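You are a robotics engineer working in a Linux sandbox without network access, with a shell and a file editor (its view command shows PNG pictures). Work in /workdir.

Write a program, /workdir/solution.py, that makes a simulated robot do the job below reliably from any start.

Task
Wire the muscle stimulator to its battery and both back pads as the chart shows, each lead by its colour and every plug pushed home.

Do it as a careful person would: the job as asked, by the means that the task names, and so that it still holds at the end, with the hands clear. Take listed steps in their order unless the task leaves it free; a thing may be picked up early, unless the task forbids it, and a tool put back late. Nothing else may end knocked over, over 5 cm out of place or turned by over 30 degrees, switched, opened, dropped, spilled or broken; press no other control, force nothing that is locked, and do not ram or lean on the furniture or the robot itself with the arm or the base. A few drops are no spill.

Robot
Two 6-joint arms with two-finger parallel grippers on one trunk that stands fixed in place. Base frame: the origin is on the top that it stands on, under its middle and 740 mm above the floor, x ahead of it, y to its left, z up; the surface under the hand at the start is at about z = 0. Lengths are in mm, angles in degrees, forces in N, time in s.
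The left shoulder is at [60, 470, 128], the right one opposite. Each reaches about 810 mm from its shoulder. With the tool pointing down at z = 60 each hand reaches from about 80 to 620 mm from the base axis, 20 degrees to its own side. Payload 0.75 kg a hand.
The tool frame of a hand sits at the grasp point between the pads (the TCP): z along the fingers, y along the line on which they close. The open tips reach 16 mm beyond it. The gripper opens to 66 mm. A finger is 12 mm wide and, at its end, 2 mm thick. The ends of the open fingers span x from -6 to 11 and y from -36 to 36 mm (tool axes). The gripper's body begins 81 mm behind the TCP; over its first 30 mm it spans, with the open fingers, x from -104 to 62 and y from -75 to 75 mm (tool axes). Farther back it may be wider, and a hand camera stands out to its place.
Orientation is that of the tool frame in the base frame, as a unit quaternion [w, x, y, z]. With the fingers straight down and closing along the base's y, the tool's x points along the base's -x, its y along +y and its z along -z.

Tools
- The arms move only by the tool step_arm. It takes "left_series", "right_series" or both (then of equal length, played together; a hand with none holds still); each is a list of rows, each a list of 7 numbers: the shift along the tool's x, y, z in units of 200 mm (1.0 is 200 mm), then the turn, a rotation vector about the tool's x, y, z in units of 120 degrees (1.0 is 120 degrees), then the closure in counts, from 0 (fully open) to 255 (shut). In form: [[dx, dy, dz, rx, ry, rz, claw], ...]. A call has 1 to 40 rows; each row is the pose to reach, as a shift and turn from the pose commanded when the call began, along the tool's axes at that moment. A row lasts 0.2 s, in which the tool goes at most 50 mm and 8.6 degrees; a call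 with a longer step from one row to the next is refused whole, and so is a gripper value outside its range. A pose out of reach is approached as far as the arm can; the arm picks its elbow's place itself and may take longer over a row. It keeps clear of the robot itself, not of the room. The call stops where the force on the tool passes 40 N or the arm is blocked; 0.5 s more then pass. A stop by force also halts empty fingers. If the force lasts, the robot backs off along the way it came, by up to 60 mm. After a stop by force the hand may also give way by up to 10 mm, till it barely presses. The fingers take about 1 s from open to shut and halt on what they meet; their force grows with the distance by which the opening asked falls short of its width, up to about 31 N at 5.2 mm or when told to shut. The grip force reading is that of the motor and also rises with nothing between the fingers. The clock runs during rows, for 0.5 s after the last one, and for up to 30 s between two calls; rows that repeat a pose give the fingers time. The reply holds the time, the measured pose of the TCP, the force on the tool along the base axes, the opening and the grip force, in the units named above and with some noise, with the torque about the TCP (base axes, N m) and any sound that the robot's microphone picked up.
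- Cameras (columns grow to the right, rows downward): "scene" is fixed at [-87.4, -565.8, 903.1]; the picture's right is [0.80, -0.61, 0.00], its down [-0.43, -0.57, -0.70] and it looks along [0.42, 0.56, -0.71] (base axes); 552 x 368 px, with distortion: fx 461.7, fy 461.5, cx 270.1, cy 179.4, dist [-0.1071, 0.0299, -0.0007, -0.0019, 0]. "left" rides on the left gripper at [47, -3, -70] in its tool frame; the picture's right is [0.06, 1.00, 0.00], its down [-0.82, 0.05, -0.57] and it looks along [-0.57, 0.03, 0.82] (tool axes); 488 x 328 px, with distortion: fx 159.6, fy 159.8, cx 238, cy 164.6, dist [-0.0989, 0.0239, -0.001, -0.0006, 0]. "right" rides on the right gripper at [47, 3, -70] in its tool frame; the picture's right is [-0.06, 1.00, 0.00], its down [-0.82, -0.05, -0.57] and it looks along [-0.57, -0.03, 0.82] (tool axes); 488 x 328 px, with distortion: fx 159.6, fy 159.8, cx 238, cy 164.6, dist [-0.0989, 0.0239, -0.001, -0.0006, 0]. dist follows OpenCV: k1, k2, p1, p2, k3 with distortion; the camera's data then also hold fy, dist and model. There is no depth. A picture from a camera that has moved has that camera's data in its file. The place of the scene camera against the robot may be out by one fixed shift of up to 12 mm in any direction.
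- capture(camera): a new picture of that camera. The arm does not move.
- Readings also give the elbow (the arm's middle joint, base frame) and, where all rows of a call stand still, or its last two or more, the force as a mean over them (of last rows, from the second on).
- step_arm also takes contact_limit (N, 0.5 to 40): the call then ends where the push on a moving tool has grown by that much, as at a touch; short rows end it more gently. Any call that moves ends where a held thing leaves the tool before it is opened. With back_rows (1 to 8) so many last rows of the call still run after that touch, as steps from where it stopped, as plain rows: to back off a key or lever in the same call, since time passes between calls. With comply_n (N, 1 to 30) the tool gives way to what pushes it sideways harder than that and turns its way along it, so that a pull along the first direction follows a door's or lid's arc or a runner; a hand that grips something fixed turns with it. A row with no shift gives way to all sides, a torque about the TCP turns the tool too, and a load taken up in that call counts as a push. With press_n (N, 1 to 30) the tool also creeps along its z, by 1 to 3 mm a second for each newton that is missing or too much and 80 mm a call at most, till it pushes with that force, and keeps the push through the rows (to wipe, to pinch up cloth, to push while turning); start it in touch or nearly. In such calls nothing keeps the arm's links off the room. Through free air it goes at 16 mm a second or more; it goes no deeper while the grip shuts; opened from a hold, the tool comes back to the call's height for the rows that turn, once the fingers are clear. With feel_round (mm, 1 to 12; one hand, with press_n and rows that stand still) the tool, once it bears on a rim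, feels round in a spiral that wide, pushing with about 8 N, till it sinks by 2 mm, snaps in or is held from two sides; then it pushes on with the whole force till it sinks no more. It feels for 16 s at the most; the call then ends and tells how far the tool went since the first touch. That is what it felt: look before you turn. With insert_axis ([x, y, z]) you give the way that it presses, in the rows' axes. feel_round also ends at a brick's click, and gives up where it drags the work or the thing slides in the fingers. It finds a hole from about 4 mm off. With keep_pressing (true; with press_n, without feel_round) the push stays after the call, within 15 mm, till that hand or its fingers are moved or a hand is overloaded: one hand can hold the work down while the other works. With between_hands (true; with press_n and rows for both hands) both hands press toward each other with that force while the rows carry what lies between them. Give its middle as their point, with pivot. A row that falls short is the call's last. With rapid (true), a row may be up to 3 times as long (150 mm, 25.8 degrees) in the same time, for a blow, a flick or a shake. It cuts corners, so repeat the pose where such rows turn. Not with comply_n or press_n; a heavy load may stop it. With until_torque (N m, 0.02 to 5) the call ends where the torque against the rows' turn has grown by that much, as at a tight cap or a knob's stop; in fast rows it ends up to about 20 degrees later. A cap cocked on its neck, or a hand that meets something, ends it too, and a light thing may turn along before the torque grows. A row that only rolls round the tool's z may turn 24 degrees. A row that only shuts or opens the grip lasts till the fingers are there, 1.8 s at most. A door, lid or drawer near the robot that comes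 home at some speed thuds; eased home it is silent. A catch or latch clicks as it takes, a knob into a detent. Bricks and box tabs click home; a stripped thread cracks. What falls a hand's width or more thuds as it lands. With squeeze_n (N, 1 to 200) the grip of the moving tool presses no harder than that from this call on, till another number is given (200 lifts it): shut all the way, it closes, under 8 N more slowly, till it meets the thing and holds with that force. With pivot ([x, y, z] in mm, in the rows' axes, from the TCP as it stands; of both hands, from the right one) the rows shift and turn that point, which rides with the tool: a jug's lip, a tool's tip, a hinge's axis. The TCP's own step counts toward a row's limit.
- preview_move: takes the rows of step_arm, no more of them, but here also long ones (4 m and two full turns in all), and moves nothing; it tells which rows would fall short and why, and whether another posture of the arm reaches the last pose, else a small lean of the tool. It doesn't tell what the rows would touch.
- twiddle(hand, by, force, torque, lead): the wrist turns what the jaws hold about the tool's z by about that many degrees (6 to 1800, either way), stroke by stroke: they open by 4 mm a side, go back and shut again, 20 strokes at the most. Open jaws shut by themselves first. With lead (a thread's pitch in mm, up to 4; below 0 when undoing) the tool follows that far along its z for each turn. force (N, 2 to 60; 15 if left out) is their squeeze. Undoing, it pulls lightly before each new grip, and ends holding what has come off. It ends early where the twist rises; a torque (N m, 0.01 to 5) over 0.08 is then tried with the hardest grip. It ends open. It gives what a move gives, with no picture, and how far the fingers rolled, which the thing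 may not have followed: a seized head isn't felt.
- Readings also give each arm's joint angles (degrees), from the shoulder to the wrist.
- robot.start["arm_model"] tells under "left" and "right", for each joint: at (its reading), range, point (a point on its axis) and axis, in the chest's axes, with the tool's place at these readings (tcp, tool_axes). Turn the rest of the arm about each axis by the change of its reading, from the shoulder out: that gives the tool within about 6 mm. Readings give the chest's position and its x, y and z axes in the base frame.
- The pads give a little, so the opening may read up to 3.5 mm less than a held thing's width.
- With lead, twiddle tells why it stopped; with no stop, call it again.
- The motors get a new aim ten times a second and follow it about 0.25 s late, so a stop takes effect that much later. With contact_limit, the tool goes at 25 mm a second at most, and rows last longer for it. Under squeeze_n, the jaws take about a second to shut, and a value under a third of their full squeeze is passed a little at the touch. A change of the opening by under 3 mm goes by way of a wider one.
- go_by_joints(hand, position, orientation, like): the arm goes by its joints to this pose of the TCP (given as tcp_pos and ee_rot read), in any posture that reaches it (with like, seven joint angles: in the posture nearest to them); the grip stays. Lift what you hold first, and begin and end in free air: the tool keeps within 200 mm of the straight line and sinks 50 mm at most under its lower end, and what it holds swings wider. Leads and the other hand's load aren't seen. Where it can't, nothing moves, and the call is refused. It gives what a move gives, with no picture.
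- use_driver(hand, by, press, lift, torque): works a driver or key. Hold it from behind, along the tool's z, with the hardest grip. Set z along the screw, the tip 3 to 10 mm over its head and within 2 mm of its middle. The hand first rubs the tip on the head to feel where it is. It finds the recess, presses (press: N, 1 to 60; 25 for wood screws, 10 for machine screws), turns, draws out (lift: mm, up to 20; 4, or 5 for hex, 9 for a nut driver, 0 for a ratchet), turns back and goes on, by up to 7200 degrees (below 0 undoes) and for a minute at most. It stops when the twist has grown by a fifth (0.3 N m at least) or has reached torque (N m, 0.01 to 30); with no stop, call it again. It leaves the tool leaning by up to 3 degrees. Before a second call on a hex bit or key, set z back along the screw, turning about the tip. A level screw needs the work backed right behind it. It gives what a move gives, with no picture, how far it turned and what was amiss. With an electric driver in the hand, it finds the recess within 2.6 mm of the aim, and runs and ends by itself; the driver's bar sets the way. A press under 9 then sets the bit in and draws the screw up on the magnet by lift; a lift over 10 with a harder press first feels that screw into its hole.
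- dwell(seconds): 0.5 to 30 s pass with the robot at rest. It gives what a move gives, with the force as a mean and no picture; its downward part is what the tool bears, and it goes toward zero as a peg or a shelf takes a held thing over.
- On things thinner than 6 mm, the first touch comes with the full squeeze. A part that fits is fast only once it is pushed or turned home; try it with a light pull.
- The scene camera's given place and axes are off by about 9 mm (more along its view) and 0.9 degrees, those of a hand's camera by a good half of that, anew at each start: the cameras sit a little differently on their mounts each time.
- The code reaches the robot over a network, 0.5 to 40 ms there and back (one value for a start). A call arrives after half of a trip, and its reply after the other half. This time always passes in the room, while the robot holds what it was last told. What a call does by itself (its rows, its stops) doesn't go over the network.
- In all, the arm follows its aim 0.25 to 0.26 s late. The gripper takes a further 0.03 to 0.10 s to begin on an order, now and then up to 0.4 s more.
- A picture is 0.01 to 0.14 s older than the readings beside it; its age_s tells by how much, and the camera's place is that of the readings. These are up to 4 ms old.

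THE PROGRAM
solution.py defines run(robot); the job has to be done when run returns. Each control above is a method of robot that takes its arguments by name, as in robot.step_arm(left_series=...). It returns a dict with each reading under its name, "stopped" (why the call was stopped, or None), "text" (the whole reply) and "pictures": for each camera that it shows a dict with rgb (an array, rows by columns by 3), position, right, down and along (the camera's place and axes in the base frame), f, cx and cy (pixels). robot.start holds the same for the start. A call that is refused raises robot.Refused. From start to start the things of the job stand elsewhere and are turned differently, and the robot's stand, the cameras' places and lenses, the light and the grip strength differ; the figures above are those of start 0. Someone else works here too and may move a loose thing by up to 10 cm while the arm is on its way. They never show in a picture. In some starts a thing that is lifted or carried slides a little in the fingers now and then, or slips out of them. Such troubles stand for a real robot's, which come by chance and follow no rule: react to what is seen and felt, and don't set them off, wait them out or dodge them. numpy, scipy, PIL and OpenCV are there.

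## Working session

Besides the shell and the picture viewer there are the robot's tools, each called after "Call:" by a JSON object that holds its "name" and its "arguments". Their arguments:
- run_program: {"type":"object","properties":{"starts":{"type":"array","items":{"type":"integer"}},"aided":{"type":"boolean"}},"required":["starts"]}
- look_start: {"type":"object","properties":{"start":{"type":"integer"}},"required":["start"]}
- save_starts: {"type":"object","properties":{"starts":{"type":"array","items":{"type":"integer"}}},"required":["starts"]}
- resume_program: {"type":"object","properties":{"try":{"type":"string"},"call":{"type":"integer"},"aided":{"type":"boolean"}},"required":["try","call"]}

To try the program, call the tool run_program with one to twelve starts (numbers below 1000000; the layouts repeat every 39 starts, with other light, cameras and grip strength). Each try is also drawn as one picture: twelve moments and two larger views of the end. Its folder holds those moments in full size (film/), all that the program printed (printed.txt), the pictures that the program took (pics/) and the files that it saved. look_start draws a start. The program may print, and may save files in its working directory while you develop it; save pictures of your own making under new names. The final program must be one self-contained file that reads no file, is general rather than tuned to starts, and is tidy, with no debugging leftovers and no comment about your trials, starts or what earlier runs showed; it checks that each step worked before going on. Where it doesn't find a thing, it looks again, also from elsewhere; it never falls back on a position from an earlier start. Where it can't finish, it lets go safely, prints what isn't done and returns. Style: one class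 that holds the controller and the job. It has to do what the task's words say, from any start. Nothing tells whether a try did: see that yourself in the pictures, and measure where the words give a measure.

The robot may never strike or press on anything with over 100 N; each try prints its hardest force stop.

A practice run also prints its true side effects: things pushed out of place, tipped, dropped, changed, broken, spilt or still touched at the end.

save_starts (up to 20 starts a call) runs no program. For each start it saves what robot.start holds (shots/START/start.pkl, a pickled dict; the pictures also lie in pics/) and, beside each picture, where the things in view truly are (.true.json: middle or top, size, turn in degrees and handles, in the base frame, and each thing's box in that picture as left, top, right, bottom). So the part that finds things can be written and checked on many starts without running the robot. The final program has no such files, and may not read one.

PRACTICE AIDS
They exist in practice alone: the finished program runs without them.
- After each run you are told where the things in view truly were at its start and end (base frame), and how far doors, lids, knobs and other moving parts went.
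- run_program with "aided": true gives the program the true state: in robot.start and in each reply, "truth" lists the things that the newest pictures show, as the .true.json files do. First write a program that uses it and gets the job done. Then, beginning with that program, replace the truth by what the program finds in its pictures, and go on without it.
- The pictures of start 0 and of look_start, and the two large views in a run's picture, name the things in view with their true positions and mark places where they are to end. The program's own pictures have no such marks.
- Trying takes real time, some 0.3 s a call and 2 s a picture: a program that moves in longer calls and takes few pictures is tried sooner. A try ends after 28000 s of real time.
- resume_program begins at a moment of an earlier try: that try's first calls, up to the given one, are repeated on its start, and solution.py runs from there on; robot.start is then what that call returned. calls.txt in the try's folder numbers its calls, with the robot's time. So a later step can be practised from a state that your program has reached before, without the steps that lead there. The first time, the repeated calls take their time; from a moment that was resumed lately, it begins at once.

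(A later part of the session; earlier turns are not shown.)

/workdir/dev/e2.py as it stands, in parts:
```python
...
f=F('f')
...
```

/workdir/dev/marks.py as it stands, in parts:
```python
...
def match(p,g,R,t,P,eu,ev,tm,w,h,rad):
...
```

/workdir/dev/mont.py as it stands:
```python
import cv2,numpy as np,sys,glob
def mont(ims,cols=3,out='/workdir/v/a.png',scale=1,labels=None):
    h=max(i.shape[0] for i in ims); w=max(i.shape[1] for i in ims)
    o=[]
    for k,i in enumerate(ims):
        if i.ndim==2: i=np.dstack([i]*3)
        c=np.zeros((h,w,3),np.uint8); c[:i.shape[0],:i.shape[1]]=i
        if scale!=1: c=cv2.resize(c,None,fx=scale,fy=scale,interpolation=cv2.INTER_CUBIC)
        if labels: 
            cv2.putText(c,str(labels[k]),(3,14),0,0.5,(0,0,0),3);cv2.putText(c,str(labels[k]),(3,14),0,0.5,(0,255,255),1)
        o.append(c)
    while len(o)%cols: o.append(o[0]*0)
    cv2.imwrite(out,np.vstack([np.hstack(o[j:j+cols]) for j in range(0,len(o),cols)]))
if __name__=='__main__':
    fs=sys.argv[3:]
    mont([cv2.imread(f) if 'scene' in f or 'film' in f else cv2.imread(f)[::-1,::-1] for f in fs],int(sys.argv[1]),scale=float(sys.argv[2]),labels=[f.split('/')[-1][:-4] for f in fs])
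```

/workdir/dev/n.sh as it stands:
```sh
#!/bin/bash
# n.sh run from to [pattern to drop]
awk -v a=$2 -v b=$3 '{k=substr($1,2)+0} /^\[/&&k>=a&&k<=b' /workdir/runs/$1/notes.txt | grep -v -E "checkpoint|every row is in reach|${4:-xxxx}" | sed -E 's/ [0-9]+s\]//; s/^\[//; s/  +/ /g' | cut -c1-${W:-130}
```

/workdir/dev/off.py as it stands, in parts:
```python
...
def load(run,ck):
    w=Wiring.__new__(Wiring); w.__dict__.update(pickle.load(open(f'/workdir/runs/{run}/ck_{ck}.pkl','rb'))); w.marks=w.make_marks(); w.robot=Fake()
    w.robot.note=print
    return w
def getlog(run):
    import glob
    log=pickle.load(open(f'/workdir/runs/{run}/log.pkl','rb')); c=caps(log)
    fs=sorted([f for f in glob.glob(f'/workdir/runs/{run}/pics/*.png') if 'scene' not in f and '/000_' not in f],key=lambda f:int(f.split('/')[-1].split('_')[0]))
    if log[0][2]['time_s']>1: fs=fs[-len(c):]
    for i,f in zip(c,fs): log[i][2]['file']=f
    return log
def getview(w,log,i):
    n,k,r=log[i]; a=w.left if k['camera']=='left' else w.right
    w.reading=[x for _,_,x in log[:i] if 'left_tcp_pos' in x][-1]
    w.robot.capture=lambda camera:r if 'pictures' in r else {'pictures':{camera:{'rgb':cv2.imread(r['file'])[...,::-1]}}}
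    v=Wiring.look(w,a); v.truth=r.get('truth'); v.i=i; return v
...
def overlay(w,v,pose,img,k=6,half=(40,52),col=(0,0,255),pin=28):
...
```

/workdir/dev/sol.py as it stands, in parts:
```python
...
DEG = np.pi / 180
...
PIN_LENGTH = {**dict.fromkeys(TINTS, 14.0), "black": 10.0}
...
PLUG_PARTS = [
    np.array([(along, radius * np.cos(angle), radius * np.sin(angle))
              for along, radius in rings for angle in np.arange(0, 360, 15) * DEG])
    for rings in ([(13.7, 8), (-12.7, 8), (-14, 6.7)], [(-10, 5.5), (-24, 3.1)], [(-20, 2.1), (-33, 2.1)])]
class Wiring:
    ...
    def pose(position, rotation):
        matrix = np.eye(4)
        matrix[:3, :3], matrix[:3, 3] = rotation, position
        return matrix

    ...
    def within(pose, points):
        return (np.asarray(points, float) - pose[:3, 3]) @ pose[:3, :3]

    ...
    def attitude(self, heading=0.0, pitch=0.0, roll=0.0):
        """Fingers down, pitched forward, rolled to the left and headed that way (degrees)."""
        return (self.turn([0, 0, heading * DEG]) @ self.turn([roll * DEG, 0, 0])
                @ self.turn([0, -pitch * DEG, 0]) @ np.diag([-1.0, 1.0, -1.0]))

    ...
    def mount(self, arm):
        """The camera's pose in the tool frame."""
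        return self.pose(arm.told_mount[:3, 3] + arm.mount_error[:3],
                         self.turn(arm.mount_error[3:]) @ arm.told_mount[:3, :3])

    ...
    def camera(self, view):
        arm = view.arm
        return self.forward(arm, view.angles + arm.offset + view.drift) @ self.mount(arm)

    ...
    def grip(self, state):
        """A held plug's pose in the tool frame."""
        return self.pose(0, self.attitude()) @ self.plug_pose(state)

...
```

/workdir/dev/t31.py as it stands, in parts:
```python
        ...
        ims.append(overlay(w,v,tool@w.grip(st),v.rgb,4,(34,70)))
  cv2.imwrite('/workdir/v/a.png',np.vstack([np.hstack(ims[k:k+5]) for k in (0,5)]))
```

View /workdir/runs/013_start4/film.png

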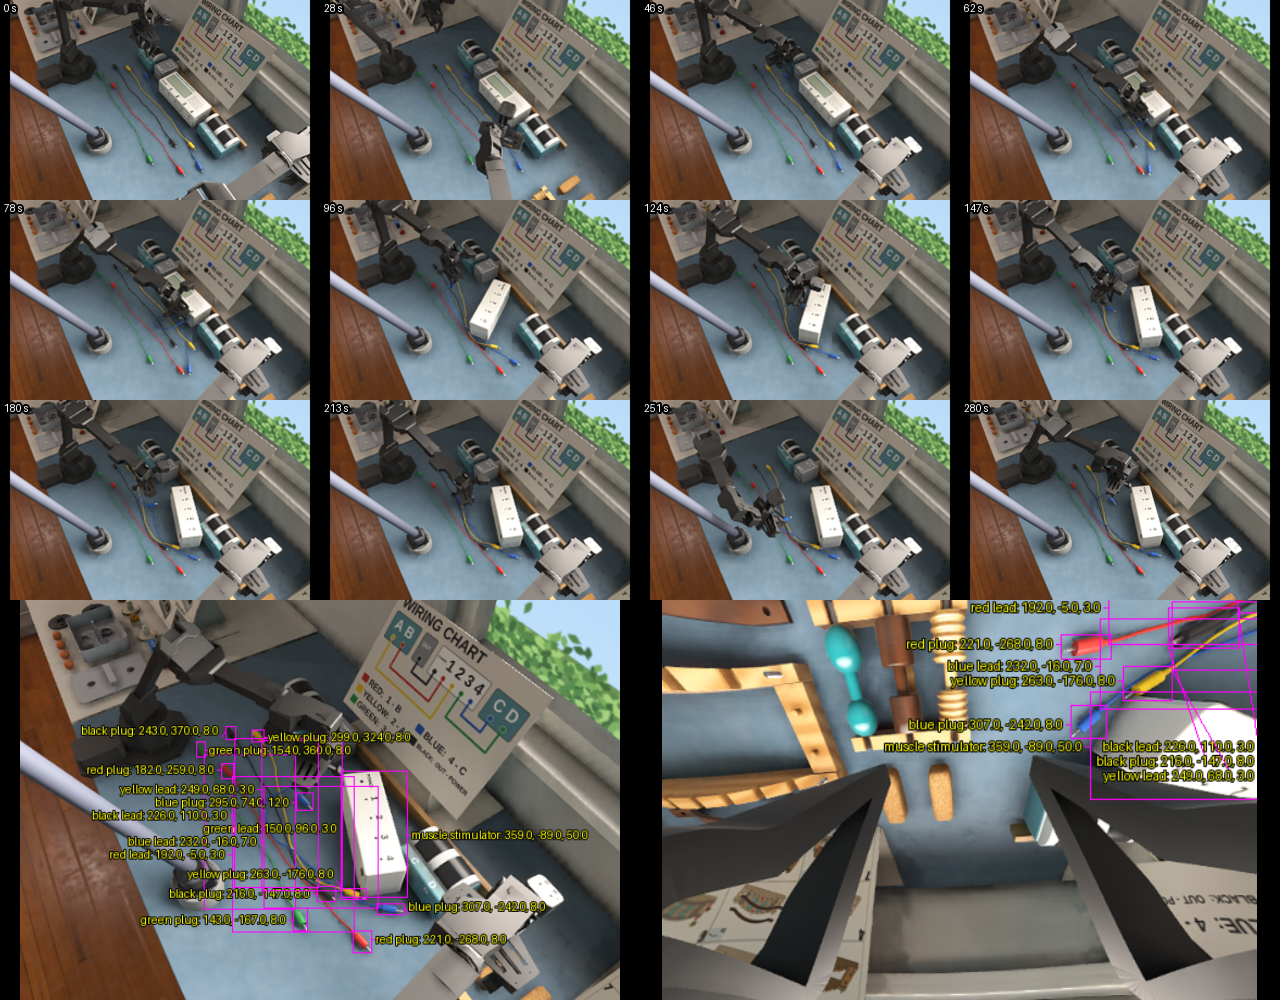

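```bash
cd /workdir/dev; cat > t41.py <<'E'
# collect in-hand views with truth into a pickle
from t31 import *
import os
out=pickle.load(open('/workdir/dev/inhand.pkl','rb')) if os.path.exists('/workdir/dev/inhand.pkl') else []
for run in sys.argv[1:]:
    out=[o for o in out if o.run!=run]
    log=getlog(run); cks=sorted(int(f.split('_')[-1][:-4]) for f in glob.glob(f'/workdir/runs/{run}/ck_*.pkl')); w=load(run,cks[0])
    for l in open(f'/workdir/runs/{run}/notes.txt'):
        m=re.match(r'\[(\d+) ',l)
        if not m: continue
        i=int(m[1])
        if '] take' in l: col=l.split()[3].split('(')[0]; st=None; pushed=False; first=i
        if '] push' in l: pushed=True
        if '  grip' in l:
            if st is None: st=np.array(l.split('[')[2].split(']')[0].split(),float)*[1,1,1,DEG,DEG]-[0,0,1.7*run.startswith('011'),0,0]
            v=getview(w,log,i); T=w.tool(v.arm)
            t=[t for t in v.truth or [] if t['name']==col+' plug' and np.linalg.norm(t['centre']-T[:3,3])<40]
            out.append(Record(run=run,ck=cks[0],i=i,col=col,state=st,pushed=pushed,take=first,side=v.arm.side,file=log[i][2]['file'],width=v.width,angles=v.angles,
                tilt=t[0]['tilt'] if t else None,at=w.within(T@w.pose(0,w.attitude()),np.array(t[0]['centre'])+[0,0,3.5]) if t else None))
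pickle.dump(out,open('/workdir/dev/inhand.pkl','wb')); print(len(out))
E
python3 t41.py 011_start21 011_start0 011_start2 013_start{21,0,2,3,4}
cat > ih.py <<'E'
from off import *
H=pickle.load(open('/workdir/dev/inhand.pkl','rb')); W={}
def get(h):
    if h.run not in W: W.clear(); W[h.run]=load(h.run,h.ck)
    w=W[h.run]; rgb=cv2.imread(h.file)[...,::-1].astype(np.float32); arm=w.left if h.side=='left' else w.right
    return w,Record(arm=arm,rgb=rgb,grey=rgb@np.float32([.3,.59,.11]),width=h.width,angles=h.angles,drift=np.zeros(6),seen=[])
def crop(h,w,v,state,img=None,k=3):
    tool=w.camera(v)@np.linalg.inv(w.mount(v.arm))
    im=overlay(w,v,tool@w.grip(state),255*(v.rgb/255)**0.7 if img is None else img,k,(27,52),pin=14+PIN_LENGTH[h.col]).copy()
    cv2.putText(im,f'{h.run[1:3]}_{h.run[9:]}:{h.i} {h.tilt}',(2,im.shape[0]-5),0,.45,(0,255,255)); return im
def sheet(ims,c=9):
    while len(ims)%c: ims.append(0*ims[0])
    cv2.imwrite('/workdir/v/a.png',np.vstack([np.hstack(ims[j:j+c]) for j in range(0,len(ims),c)]))
E
python3 - <<'E'
from ih import *
import sol; del sol.PLUG_PARTS[1:]
sel=[h for h in H if h.run=='013_start4' and h.i<76]+[h for h in H if h.run=='013_start0' and h.col=='red'][4:12:2]+[h for h in H if h.col=='black'][::2][:18]
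sheet([crop(h,*get(h),h.state) for h in sel])
E
```

```text
253
```

View /workdir/v/a.png

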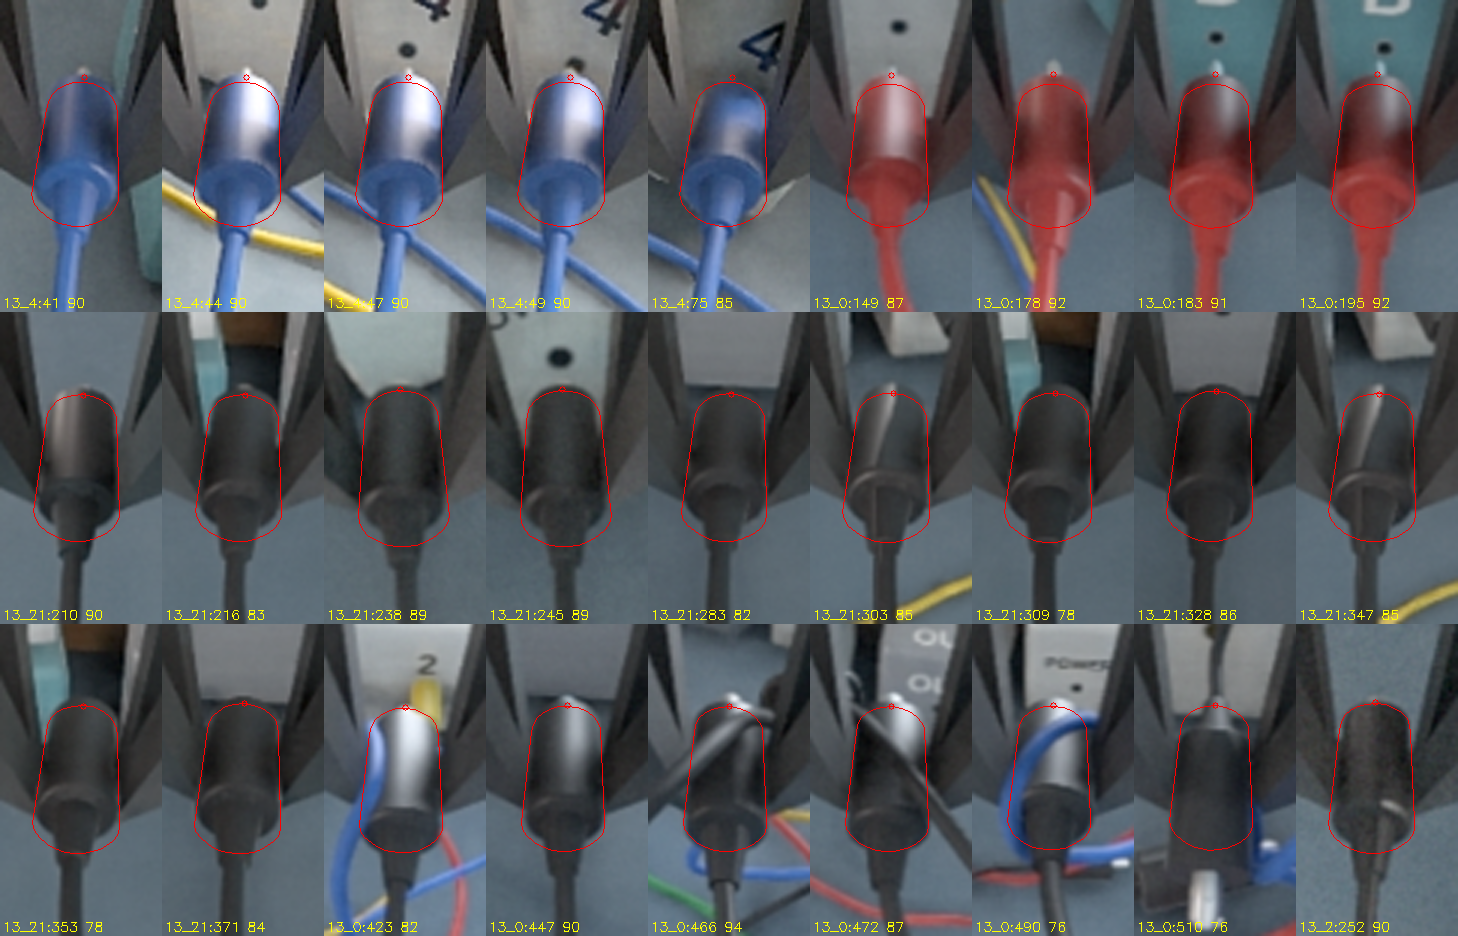

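```bash
cd /workdir/dev; for r in 013_start0 013_start2; do ./n.sh $r 0 600 "grip|settle|follow| f [0-9]|refresh|saw|push |NEXT|closed" | sed 's/the .* plug //' | tr '\n' ';' ; echo; done
```

```text
20 calibrate False {'stimu': [383.5, 87.8, -0.8], 'left ': [382.8, 408.6, -4.8], 'batte': [383.4, 270.7, -5.1], 'right': [364.4, -;20 chart Ayel Bred OUTbla POWERbla 1red 2yel 3gre 4blu Cblu Dgre;28 take yellow(322,-75 h-91 s0.82) right 0 15 0;72 step_arm SAYS ['heard: snap'];73 PUSHED 2 True True top 8.05;77 GAP 2 1.85 [-1.85 -0.49] 0.9;78 take yellow(330,450 h89 s0.93) left 0 15 0;81 SETBACK has moved;83 take yellow(326,479 h114 s0.93) left 0 15 -8;110 step_arm SAYS ['heard: snap'];111 PUSHED A True True top 5.58;115 GAP A 2.15 [-2.15 -0.25] 0.94;115 take red(320,-232 h-81 s0.88) right 0 15 8;128 lay right [268. 73.04];134 take red(267,77 h20 s0.77) left 0 15 0;164 step_arm SAYS ['heard: snap'];165 PUSHED 1 True True top 3.68;169 GAP 1 1.24 [-1.24 0.13] 0.9;169 take red(286,266 h64 s0.90) left 0 15 0;192 PUSHED B False False top 2.4;203 PUSHED B False False top 2.07;214 PUSHED B False False top 2.28;226 PUSHED B False False top 3.89;238 PUSHED B False False top 3.66;252 PUSHED B False False top 4.35;271 PUSHED B True False top 8.99;277 GAP B None [ 0. -0.] 0.0;279 SETBACK no red plug is seen in socket B;284 take red(351,395 h25 s0.97) left 0 15 0;317 step_arm SAYS ['heard: snap'];318 PUSHED B True True top 3.94;324 GAP B 1.95 [-1.95 0.72] 0.88;325 take blue(264,350 h105 s0.94) left 0 15 0;359 step_arm SAYS ['heard: snap'];360 PUSHED 4 True True top 4.7;364 GAP 4 3.21 [-3.21 0.16] 0.93;364 take blue(259,-169 h-90 s0.76) right 0 15 0;406 step_arm SAYS ['heard: snap'];407 PUSHED C True True top 8.15;411 GAP C 3.68 [-3.68 -0.72] 0.88;411 take black(239,-53 h-91 s0.78) left 0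 15 0;421 SETBACK does not sit well in the fingers;430 take black(262,471 h89 s0.92) left 0 15 0;432 SETBACK has moved;434 take black(247,471 h82 s0.91) left 0 15 0;447 SETBACK does not sit well in the fingers;456 take black(205,156 h23 s0.79) left 0 15 0;469 SETBACK does not sit well in the fingers;478 take black(221,155 h-13 s0.81) left 0 15 0;488 SETBACK does not sit well in the fingers;496 take black(217,158 h144 s0.80) left 0 15 0;510 SETBACK does not sit well in the fingers;510 Traceback (most recent call last):;
20 calibrate True {'stimu': [440.6, -58.3, -0.1], 'left ': [430.2, 250.7, 10.1], 'batte': [440.9, 125.7, -0.7], 'right': [423.4, -;20 chart Ayel Bred OUTbla POWERbla 1red 2yel 3gre 4blu Cblu Dgre;26 take yellow(393,-316 h-86 s0.94) right 0 15 16;62 step_arm SAYS ['heard: snap'];63 PUSHED 2 True True top 3.36;67 GAP 2 0.25 [-0.25 -0.24] 0.79;67 take yellow(376,206 h90 s0.91) left 0 15 0;70 SETBACK has moved;71 take yellow(358,228 h107 s0.93) left 0 15 0;102 step_arm SAYS ['heard: snap'];103 PUSHED A True True top 3.4;109 GAP A 0.57 [-0.57 0.63] 0.81;109 take blue(337,205 h89 s0.95) left 0 15 0;120 lay left [322. -12.44];126 take blue(333,-13 h-23 s0.72) right 0 15 0;145 step_arm SAYS ['heard: pop'];176 step_arm SAYS ['heard: snap'];177 PUSHED 4 True True top 7.47;181 GAP 4 2.15 [-2.15 -0.46] 0.96;181 take blue(337,-317 h-90 s0.84) right 0 15 0;217 step_arm SAYS ['heard: snap'];218 PUSHED C True True top 5.19;222 GAP C 2.0 [-2. -0.75] 0.86;222 take black(292,-247 h-92 s0.79) right 0 15 0;232 SETBACK is not in the fingers;236 take black(282,272 h92 s0.88) left 0 15 0;240 SETBACK has moved;241 take black(282,257 h96 s0.87) left 0 15 0;253 step_arm SAYS ['stopped in row 18 (left hand): the force on the tool passed its limit at 41 N (the readings are from after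 the;253 SETBACK the left hand was stopped on its way;263 take black(300,205 h84 s0.86) left 0 15 0;265 SETBACK is not where it was seen;266 take black(279,-263 h-94 s0.60) right 0 15 0;279 SETBACK does not sit well in the fingers;287 take black(290,-152 h-137 s0.71) right 0 15 0;290 SETBACK has moved;291 take black(294,-150 h40 s0.85) right 0 15 0;303 SETBACK does not sit well in the fingers;311 take black(331,-139 h-131 s0.50) right 0 15 16;314 SETBACK has moved;356 take red(237,-368 h-91 s0.90) right 180 15 0;371 lay right [ 328. -199.09];378 take red(333,-198 h4 s0.96) right 0 15 0;418 step_arm SAYS ['heard: snap'];419 PUSHED 1 True True top 3.47;423 GAP 1 1.47 [-1.47 -0.39] 0.78;423 take red(248,153 h89 s0.96) left 0 15 0;427 SETBACK is not where it was seen;428 take red(246,96 h275 s0.79) left 0 15 0;431 SETBACK has moved;431 Traceback (most recent call last):;
```

```bash
cd /workdir; ls; ls dev runs; wc -l src/*; cat mk.sh; cat src/a_head.py src/b_geom.py src/c_arm.py
```

```text
dev
mk.sh
pics
runs
shots
solution.py
src
start0
stats.py
v
dev:
ba.pkl
ba2.pkl
base.py
cam.py
e1.py
e2.py
e3.py
ed.py
fing.pkl
harness.py
ih.py
inhand.pkl
kin.py
marks.py
mont.py
n.sh
off.py
pic.py
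rough.pkl
slit.py
sol.py
t1.py
t10.py
t11.py
t12.py
t13.py
t14.py
t15.py
t16.py
t17.py
t18.py
t19.py
t2.py
t20.py
t21.py
t22.py
t23.py
t24.py
t3.py
t30.py
t31.py
t32.py
t33.py
t34.py
t35.py
t36.py
t37.py
t38.py
t39.py
t4.py
t40.py
t41.py
t5.py
t6.py
t7.py
t8.py
t9.py
tr.py
x1.py
x2.py
x3.py
x4.py

runs:
003_start0
004_start0
004_start2
004_start21
005_start21
006_start21
007_start21
008_start21
009_start21
010_start21
011_start0
011_start2
011_start21
012_start21
013_start0
013_start2
013_start21
013_start3
013_start4
   97 src/a_head.py
  107 src/b_geom.py
  173 src/c_arm.py
  312 src/d_see.py
  145 src/e_plugs.py
  326 src/f_hand.py
  212 src/g_job.py
 1372 total
#!/bin/bash
cd /workdir; cat src/[a-y]_*.py dev/harness.py dev/$1.py > solution.py; cat src/[a-y]_*.py > dev/sol.py; python3 -c "import ast;ast.parse(open('solution.py').read())"
"""Wires the muscle stimulator to its battery and both back pads as the chart shows.

Lengths are in mm and angles in radians unless a name or a docstring says degrees.
A pose is a 4 x 4 matrix in the base frame.
"""
import itertools
from types import SimpleNamespace as Record

import cv2
import numpy as np
from scipy.ndimage import gaussian_filter1d, map_coordinates
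from scipy.optimize import linear_sum_assignment

DEG = np.pi / 180
JOINTS = [0, 1, 3, 4, 5, 6]
UP = np.array([0.0, 0.0, 1.0])
TABLE = 3.5

# The soft joints: stiffness (N m / rad), the band in which friction holds them, and the
# sag of shoulder and elbow for each mm that the wrist stands out from them.
STIFFNESS = np.array([43.0, 265.0, 227.0, 10.4, 37.0, 10.4])
FRICTION = np.array([0.3, 0.5, 0.45, 0.2, 0.18, 0.22]) * DEG
SAG = np.array([0.0, 0.0017, 0.0020, 0.0, 0.0, 0.0]) * DEG

ARM_REACH, HAND_LENGTH, TRUNK_RADIUS = 582.0, 200.0, 45.0

# Stations of the left hand as (x, y, z, heading, pitch), the angles in degrees.
REST = (290, 420, 210, 0, 0)
SCAN_STATIONS = np.array([(350, 380, 190, 0, 18), (270, 380, 190, 0, 8), (240, 380, 190, 0, -12),
                          (240, 130, 190, 0, -12), (270, 130, 190, 0, 8), (350, 130, 190, 0, 18)])
TRAVEL_HEIGHT, HOVER, TIP_GAP = 112.0, 70.0, 1.5
GRIP_PITCH, GRIP_OPENING, GRIP_SINK = 15, 28.0, 1.7
PUSH_FORCE, ENTRY_DEPTH = 10.0, 4.5
# Where the pin is aimed, to the left of and above a hole, in one try after the other.
AIMS = [(0, 0), (0, 0), (0, 1.5), (0, -1.5), (1.5, 0), (-1.5, 0), (0, 3.5), (0, -3.5)]

# The devices: half width, height of the front, and of a hump behind it.
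DEVICES = {"left pad": (75, 70, 26), "battery": (35, 80, 0), "stimulator": (125, 85, 0), "right pad": (75, 70, 26)}
SOCKET_HEIGHT = 40.0
LABEL_RISE = 17.7
# Each socket: its device, its place along the front, and its place across the chart.
SOCKETS = {
    "A": ("left pad", -30, -172.0), "B": ("left pad", 30, -137.6),
    "OUT": ("battery", 0, -80.0), "POWER": ("stimulator", -96, -29.7),
    "1": ("stimulator", -48, -2.6), "2": ("stimulator", 0, 24.7),
    "3": ("stimulator", 48, 52.0), "4": ("stimulator", 96, 78.8),
    "C": ("right pad", -30, 134.7), "D": ("right pad", 30, 169.0),
}
CHART_FOOT, CHART_LEAN, CHART_SETBACK = 102.5, 29.3 * DEG, 118.0
CHART_LABEL_ROW, CHART_WIRE_ROWS = 228.8, (177, 181, 199)
CHART_SQUARES = [(-184.2, 83.0), (-184.2, 53.0), (-184.2, 23.0), (17.3, 83.0), (17.3, 53.0)]

# The printed characters as strokes (x, y, x, y, ...), 14 units high.
GLYPHS = {
    "1": [(-3.5, 3.5, .5, 5.9, .5, -6), (-3.4, -6, 4.1, -6)],
    "2": [(-3.6, 3.5, -2.7, 5.5, 0, 6.2, 2.6, 5.4, 3.2, 3.2, 2.1, .9, -2.4, -3, -3.7, -5.9, 3.7, -5.9)],
    "3": [(-3.5, 3.9, -2.4, 5.7, 0, 6.2, 2.3, 5.5, 2.9, 3.4, 1.7, 1, -.7, .3),
          (-.7, .3, 2.1, -.4, 3.5, -3, 2.6, -5.4, 0, -6.1, -2.7, -5.5, -3.8, -3.7)],
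    "4": [(2.1, -6, 2.1, 5.9, 1.4, 5.9, -4.5, -3, 4.3, -3)],
    "A": [(-5.5, -6, -.6, 5.8, .4, 5.8, 5.3, -6), (-3.5, -2.4, 3.3, -2.4)],
    "B": [(.4, .2, 3.7, -.8, 4.8, -3, 3.8, -5.3, .9, -6, -4.7, -6, -4.7, 5.9),
          (-4.7, 5.9, .4, 5.9, 3, 5.3, 3.7, 3.4, 2.7, 1.2, .4, .2, -4.7, .2)],
    "C": [(4.6, 3.9, 2.7, 5.5, .3, 6.1, -2.5, 5.3, -4.5, 3, -5.3, 0),
          (4.6, -3.9, 2.7, -5.5, .3, -6.1, -2.5, -5.3, -4.5, -3, -5.3, 0)],
    "D": [(-4.6, -5.9, -4.6, 5.9, -.5, 5.9, 3, 4.7, 4.9, .2, 3.1, -4.5, -.3, -5.9, -4.6, -5.9)],
    "O": [(0, 6.1, 2.8, 5.3, 4.8, 3, 5.6, 0, 4.8, -3, 2.8, -5.3, 0, -6.1),
          (0, 6.1, -2.8, 5.3, -4.8, 3, -5.6, 0, -4.8, -3, -2.8, -5.3, 0, -6.1)],
    "U": [(-4.7, 6, -4.7, -2, -3.6, -5, 0, -6.1, 3.6, -5, 4.7, -2, 4.7, 6)],
    "T": [(-5, 5.9, 5, 5.9), (0, 5.9, 0, -5.9)],
}
OUT_LETTERS = {"O": -11.8, "U": 1.4, "T": 13.1}
STAMP_SCALE = 4

# Edges of a finger's outline as (x, out from the opening, z) in the tool frame.
FINGER_EDGES = np.array([
    [(14.7, 15.1, -15.1), (8.6, 2.3, 14.6)], [(7.4, 0.1, 15.8), (-0.8, -0.1, 15.3)],
    [(-2.0, 0.1, 13.5), (-23.2, 6.1, -45.2)], [(-18.4, 7.8, -60.7), (-18.5, 7.8, -62.9)],
    [(8.3, 5.2, -32.8), (10.4, 5.9, -42.6)], [(11.6, 6.3, -44.9), (17.6, 6.8, -51.2)],
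    [(16.0, 7.8, -56.0), (7.5, 7.8, -56.0)]])
FINGER_CORNERS = np.array([
    (-2, 0, 16), (8.6, 0, 16), (8.6, 2.3, 15), (-25, 6.2, -50), (-19, 7.8, -81), (19, 6, -38),
    (27, 7, -50), (19, 25, -38), (22, 31, -50), (-25, 31, -52), (20, 36, -70), (-19, 36, -81)])
BODY = np.array([(x, y, -81) for x in (-35, 0, 35) for y in (-75, -50, 50, 75)]
                + [(x, y, z) for x, z in ((-104, -81), (-70, -81), (45, -62), (65, -70)) for y in (-25, 25)])
FULL_OPENING = 66.0

# The leads' colours as log(red / green) and log(blue / green), taken against the table's.
TINTS = {"yellow": (0.35, -1.21), "blue": (-0.25, 0.43), "black": (0.18, -0.11),
         "red": (1.14, -0.17), "green": (-0.57, -0.66)}
# A plug's frame sits in the middle of its barrel, with x along the pin.
PLUG_RADIUS, HALF_BARREL = 8.0, 14.0
PIN_LENGTH = {**dict.fromkeys(TINTS, 14.0), "black": 10.0}
# Barrel, sleeve and the start of the cable, each as rings of points.
PLUG_PARTS = [
    np.array([(along, radius * np.cos(angle), radius * np.sin(angle))
              for along, radius in rings for angle in np.arange(0, 360, 15) * DEG])
    for rings in ([(13.7, 8), (-12.7, 8), (-14, 6.7)], [(-10, 5.5), (-24, 3.1)], [(-20, 2.1), (-33, 2.1)])]


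class Wiring:
    """The controller and the job."""

    class Setback(Exception):
        """A step did not work out."""

    def __init__(self, robot):
        self.robot = robot
        self.reading = robot.start
        self.left, self.right = self.arms = [self.make_arm("left", 1), self.make_arm("right", -1)]
        self.marks = self.make_marks()
        self.places = {}
        self.wiring = {}
        self.plugs = []
        self.filled, self.home = set(), set()
        self.snapped = False
        self.scans = 0

    # ------------------------------------------------------------------ geometry

    @staticmethod
    def turn(vector):
        return cv2.Rodrigues(np.array(vector, float))[0]

    @staticmethod
    def turn_vector(rotation):
        skew = np.array([rotation[2, 1] - rotation[1, 2], rotation[0, 2] - rotation[2, 0],
                         rotation[1, 0] - rotation[0, 1]]) / 2
        if np.linalg.norm(skew) < 1e-3 and np.trace(rotation) > 0:
            return skew
        return cv2.Rodrigues(np.array(rotation))[0].ravel()

    @staticmethod
    def pose(position, rotation):
        matrix = np.eye(4)
        matrix[:3, :3], matrix[:3, 3] = rotation, position
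        return matrix

    @staticmethod
    def frame(*axes):
        """The rotation that is nearest to these three axes."""
        u, _, v = np.linalg.svd(np.column_stack(axes))
        return u @ v

    @staticmethod
    def apply(pose, points):
        return np.asarray(points, float) @ pose[:3, :3].T + pose[:3, 3]

    @staticmethod
    def within(pose, points):
        return (np.asarray(points, float) - pose[:3, 3]) @ pose[:3, :3]

    @staticmethod
    def shifted(pose, shift):
        result = pose.copy()
        result[:3, 3] += shift
        return result

    @staticmethod
    def ahead(heading):
        return np.array([np.cos(heading), np.sin(heading), 0.0])

    def attitude(self, heading=0.0, pitch=0.0, roll=0.0):
        """Fingers down, pitched forward, rolled to the left and headed that way (degrees)."""
        return (self.turn([0, 0, heading * DEG]) @ self.turn([roll * DEG, 0, 0])
                @ self.turn([0, -pitch * DEG, 0]) @ np.diag([-1.0, 1.0, -1.0]))

    def difference(self, start, end):
        return np.r_[end[:3, 3] - start[:3, 3], self.turn_vector(end[:3, :3] @ start[:3, :3].T)]

    def between(self, start, end, step, step_degrees):
        """Evenly spaced poses from after start up to end."""
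        change = self.difference(start, end)
        count = int(max(np.linalg.norm(change[:3]) / step,
                        np.linalg.norm(change[3:]) / DEG / step_degrees)) + 1
        return [self.pose(start[:3, 3] + part * change[:3], self.turn(part * change[3:]) @ start[:3, :3])
                for part in np.arange(1, count + 1) / count]

    @staticmethod
    def fit(unknowns, terms, rounds=6, nudge=1e-5):
        """Robust least squares, in place.

        unknowns: (array, its expected value, its spread). terms: (function that gives errors
        in units of their spread, the arrays on which it depends).
        """
        ends = np.cumsum([len(array) for array, _, _ in unknowns])
        slots = {id(array): range(end - len(array), end) for (array, _, _), end in zip(unknowns, ends)}
        prior = np.concatenate([np.ones(len(array)) / np.square(spread) for array, _, spread in unknowns])
        for _ in range(rounds):
            normal = np.diag(prior)
            slope = prior * np.concatenate([array - mean for array, mean, _ in unknowns])
            for function, arrays in terms:
                error, columns, index = function(), [], []
                for array in arrays:
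                    for k, slot in enumerate(slots.get(id(array), ())):
                        array[k] += nudge
                        columns.append((function() - error) / nudge)
                        array[k] -= nudge
                        index.append(slot)
                weighted = np.array(columns) / (1 + (error / 2.5) ** 2)
                normal[np.ix_(index, index)] += weighted @ np.array(columns).T
                slope[index] += weighted @ error
            step = np.linalg.solve(normal, slope)
            for array, _, _ in unknowns:
                array -= step[slots[id(array)]]

    # ------------------------------------------------------------------ the arms

    def make_arm(self, side, sign):
        """An arm's model. Its true joint angles are the readings plus offset plus drift."""
        start = self.robot.start
        model, picture = start["arm_model"][side], start["pictures"][side]
        chest = np.round(start["chest position"])
        axes = np.array(model["axis"], float)[JOINTS]
        home = self.pose(model["tcp"] + chest, self.frame(*model["tool_axes"]))
        mount = np.linalg.inv(home) @ self.told_camera(picture)
        return Record(
            side=side, sign=sign, home=home, home_angles=np.array(model["at"])[JOINTS] * DEG,
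            axes=axes / np.linalg.norm(axes, axis=1, keepdims=True),
            points=np.array(model["point"])[JOINTS] + chest, limits=np.array(model["range"])[JOINTS] * DEG,
            offset=np.zeros(6), drift=np.zeros(6), told_mount=mount, mount_error=np.zeros(6),
            command=home, command_known=False, opening=FULL_OPENING, bias=np.zeros(6), friction=FRICTION.copy(),
            sense=np.zeros(6), wanted=None, lens=self.make_lens(picture), held=None)

    def chain(self, arm, angles):
        """The tool's pose, and each joint's axis and a point on it."""
        rotation, shift = np.eye(3), np.zeros(3)
        axes, points = np.empty((6, 3)), np.empty((6, 3))
        for k, change in enumerate(angles - arm.home_angles):
            axes[k], points[k] = rotation @ arm.axes[k], rotation @ arm.points[k] + shift
            rotation = rotation @ self.turn(arm.axes[k] * change)
            shift = points[k] - rotation @ arm.points[k]
        return self.pose(shift, rotation) @ arm.home, axes, points

    def forward(self, arm, angles):
        return self.chain(arm, angles)[0]

    def inverse(self, arm, pose, seed=None):
        """The joint angles for a pose, or None if it is out of reach."""
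        if seed is None:
            out = pose[:2, 3] - arm.points[0, :2]
            bearing = np.arctan2(out[1], out[0])
            twist = (np.arctan2(-pose[0, 1], pose[1, 1]) - bearing + np.pi) % (2 * np.pi) - np.pi
            seed = np.array([-arm.sign * bearing, 0.2, 1.6, 0.0, 1.3, arm.sign * twist])
        angles = np.array(seed, float)
        for _ in range(30):
            reached, axes, points = self.chain(arm, angles)
            jacobian = np.vstack([np.cross(axes, reached[:3, 3] - points).T, axes.T])
            step = np.linalg.lstsq(jacobian, self.difference(reached, pose), rcond=None)[0]
            size = np.abs(step).max()
            angles += step * 0.4 / max(size, 0.4)
            if size < 1e-4:
                inside = (angles > arm.limits[:, 0] + 3 * DEG) & (angles < arm.limits[:, 1] - 3 * DEG)
                return angles if inside.all() else None
        return None

    def read_angles(self, arm):
        """The joint readings, refined by the finer reading of the tool's place."""
        angles = np.array(self.reading[arm.side + "_joint angles"])[JOINTS] * DEG
        pose, axes, points = self.chain(arm, angles)
        jacobian = np.cross(axes, pose[:3, 3] - points).T
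        error = self.reading[arm.side + "_tcp_pos"] - pose[:3, 3]
        return angles + jacobian.T @ np.linalg.solve(jacobian @ jacobian.T + 200.0 ** 2 * np.eye(3), error)

    def angles(self, arm):
        return self.read_angles(arm) + arm.offset + arm.drift

    def tool(self, arm):
        return self.forward(arm, self.angles(arm))

    def mount(self, arm):
        """The camera's pose in the tool frame."""
        return self.pose(arm.told_mount[:3, 3] + arm.mount_error[:3],
                         self.turn(arm.mount_error[3:]) @ arm.told_mount[:3, :3])

    def sag(self, arm, angles):
        _, axes, points = self.chain(arm, angles)
        return -SAG * np.cross(axes, points[4] - points)[:, 2]

    def width(self, arm):
        return self.reading[arm.side + "_gripper_width"]

    def rows(self, arm, poses):
        claw = float(np.clip(255 * (1 - arm.opening / FULL_OPENING), 0, 255))
        steps = [np.linalg.inv(arm.command) @ pose for pose in poses]
        return [np.r_[step[:3, 3] / 200, self.turn_vector(step[:3, :3]) / (120 * DEG), claw].tolist() for step in steps]

    def send(self, commands, hold=0):
        """Plays (arm, commanded poses) pairs together. False if the robot stopped on the way."""
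        tracks = []
        for arm, poses in commands:
            track = [arm.command]
            for pose in poses:
                track += self.between(track[-1], pose, 48, 8.2)
            tracks.append((arm, track[1:]))
        count = max(len(track) for _, track in tracks) + hold
        for first in range(0, count, 20):
            series = {}
            for arm, track in tracks:
                part = [track[min(k, len(track) - 1)] for k in range(first, min(first + 20, count))]
                series[arm.side + "_series"] = self.rows(arm, part)
                arm.command = part[-1]
            self.reading = self.robot.step_arm(**series)
            self.snapped |= "snap" in self.reading["text"]
            if self.reading["stopped"]:
                for arm, _ in tracks:
                    arm.command, arm.command_known = self.forward(arm, self.read_angles(arm)), False
                return False
        return True

    def command_for(self, arm, angles, torques=0.0):
        """The pose to command so that the joints stand at these angles and exert these torques."""
        lead = arm.bias + arm.friction * arm.sense - self.sag(arm, angles) + torques / STIFFNESS
        return self.forward(arm, angles - arm.offset - arm.drift + lead)

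    def plan(self, arm, goals, step=35.0, step_degrees=7.0):
        """Commands that lead the true tool straight through the goals, turning it as its joints allow."""
        angles, commands = self.angles(arm), []
        for goal in goals:
            first, last = angles, self.inverse(arm, goal)
            if last is None:
                continue
            start = self.forward(arm, first)[:3, 3]
            count = int(max(np.linalg.norm(goal[:3, 3] - start) / step,
                            abs(last - first).max() / DEG / step_degrees)) + 1
            for part in np.arange(1, count + 1) / count:
                seed = first + part * (last - first)
                pose = self.pose(start + part * (goal[:3, 3] - start), self.forward(arm, seed)[:3, :3])
                wanted = self.inverse(arm, pose, seed)
                wanted = seed if wanted is None else wanted
                arm.sense = np.clip(arm.sense + (wanted - angles) / (0.05 * DEG), -1, 1)
                angles = wanted
                commands.append(self.command_for(arm, angles))
        arm.wanted = angles
        return arm, commands or [arm.command]

    def travel(self, plans, free=True):
        """Plays the plans. In free air, what each joint falls short teaches its sag and friction."""
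        arrived = self.send(plans, 1)
        for arm, _ in plans if arrived and free else []:
            short = np.clip(arm.wanted - self.angles(arm), -0.4 * DEG, 0.4 * DEG)
            arm.bias += 0.35 * short
            arm.friction = np.clip(arm.friction + 0.15 * short * arm.sense, 0.3 * FRICTION, 2 * FRICTION)
        return arrived

    def move(self, arm, *goals, step=35.0, free=True):
        return self.travel([self.plan(arm, goals, step)], free)

    def levers(self, arm, point):
        """How far, in m, a point that rides with the tool goes for a radian of each joint."""
        _, axes, points = self.chain(arm, self.angles(arm))
        return np.cross(axes, point - points) / 1000

    def exert(self, arm, goal, point, force):
        """Leads the tool to a near goal while it pushes at the point with that force."""
        angles = self.angles(arm)
        wanted = self.inverse(arm, goal, angles)
        wanted = angles if wanted is None else wanted
        arm.sense = np.clip((wanted - angles) / (0.1 * DEG), -1, 1)
        command = self.command_for(arm, wanted, self.levers(arm, point) @ force)
        return self.send([(arm, self.between(arm.command, command, 15, 3))])

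    def set_opening(self, arm, opening):
        arm.opening = opening
        return self.send([(arm, [arm.command])], 1)

    def anchor(self, arm):
        """Makes the commanded pose known by naming it outright. The hand must be in free air."""
        rotation = self.turn_vector(arm.command[:3, :3])
        angle = np.linalg.norm(rotation)
        try:
            self.reading = self.robot.go_by_joints(
                hand=arm.side, position=arm.command[:3, 3].tolist(),
                orientation=np.r_[np.cos(angle / 2), np.sin(angle / 2) * rotation / angle].tolist(),
                like=self.reading[arm.side + "_joint angles"])
            arm.command_known = not self.reading["stopped"]
        except self.robot.Refused:
            arm.command_known = False
```

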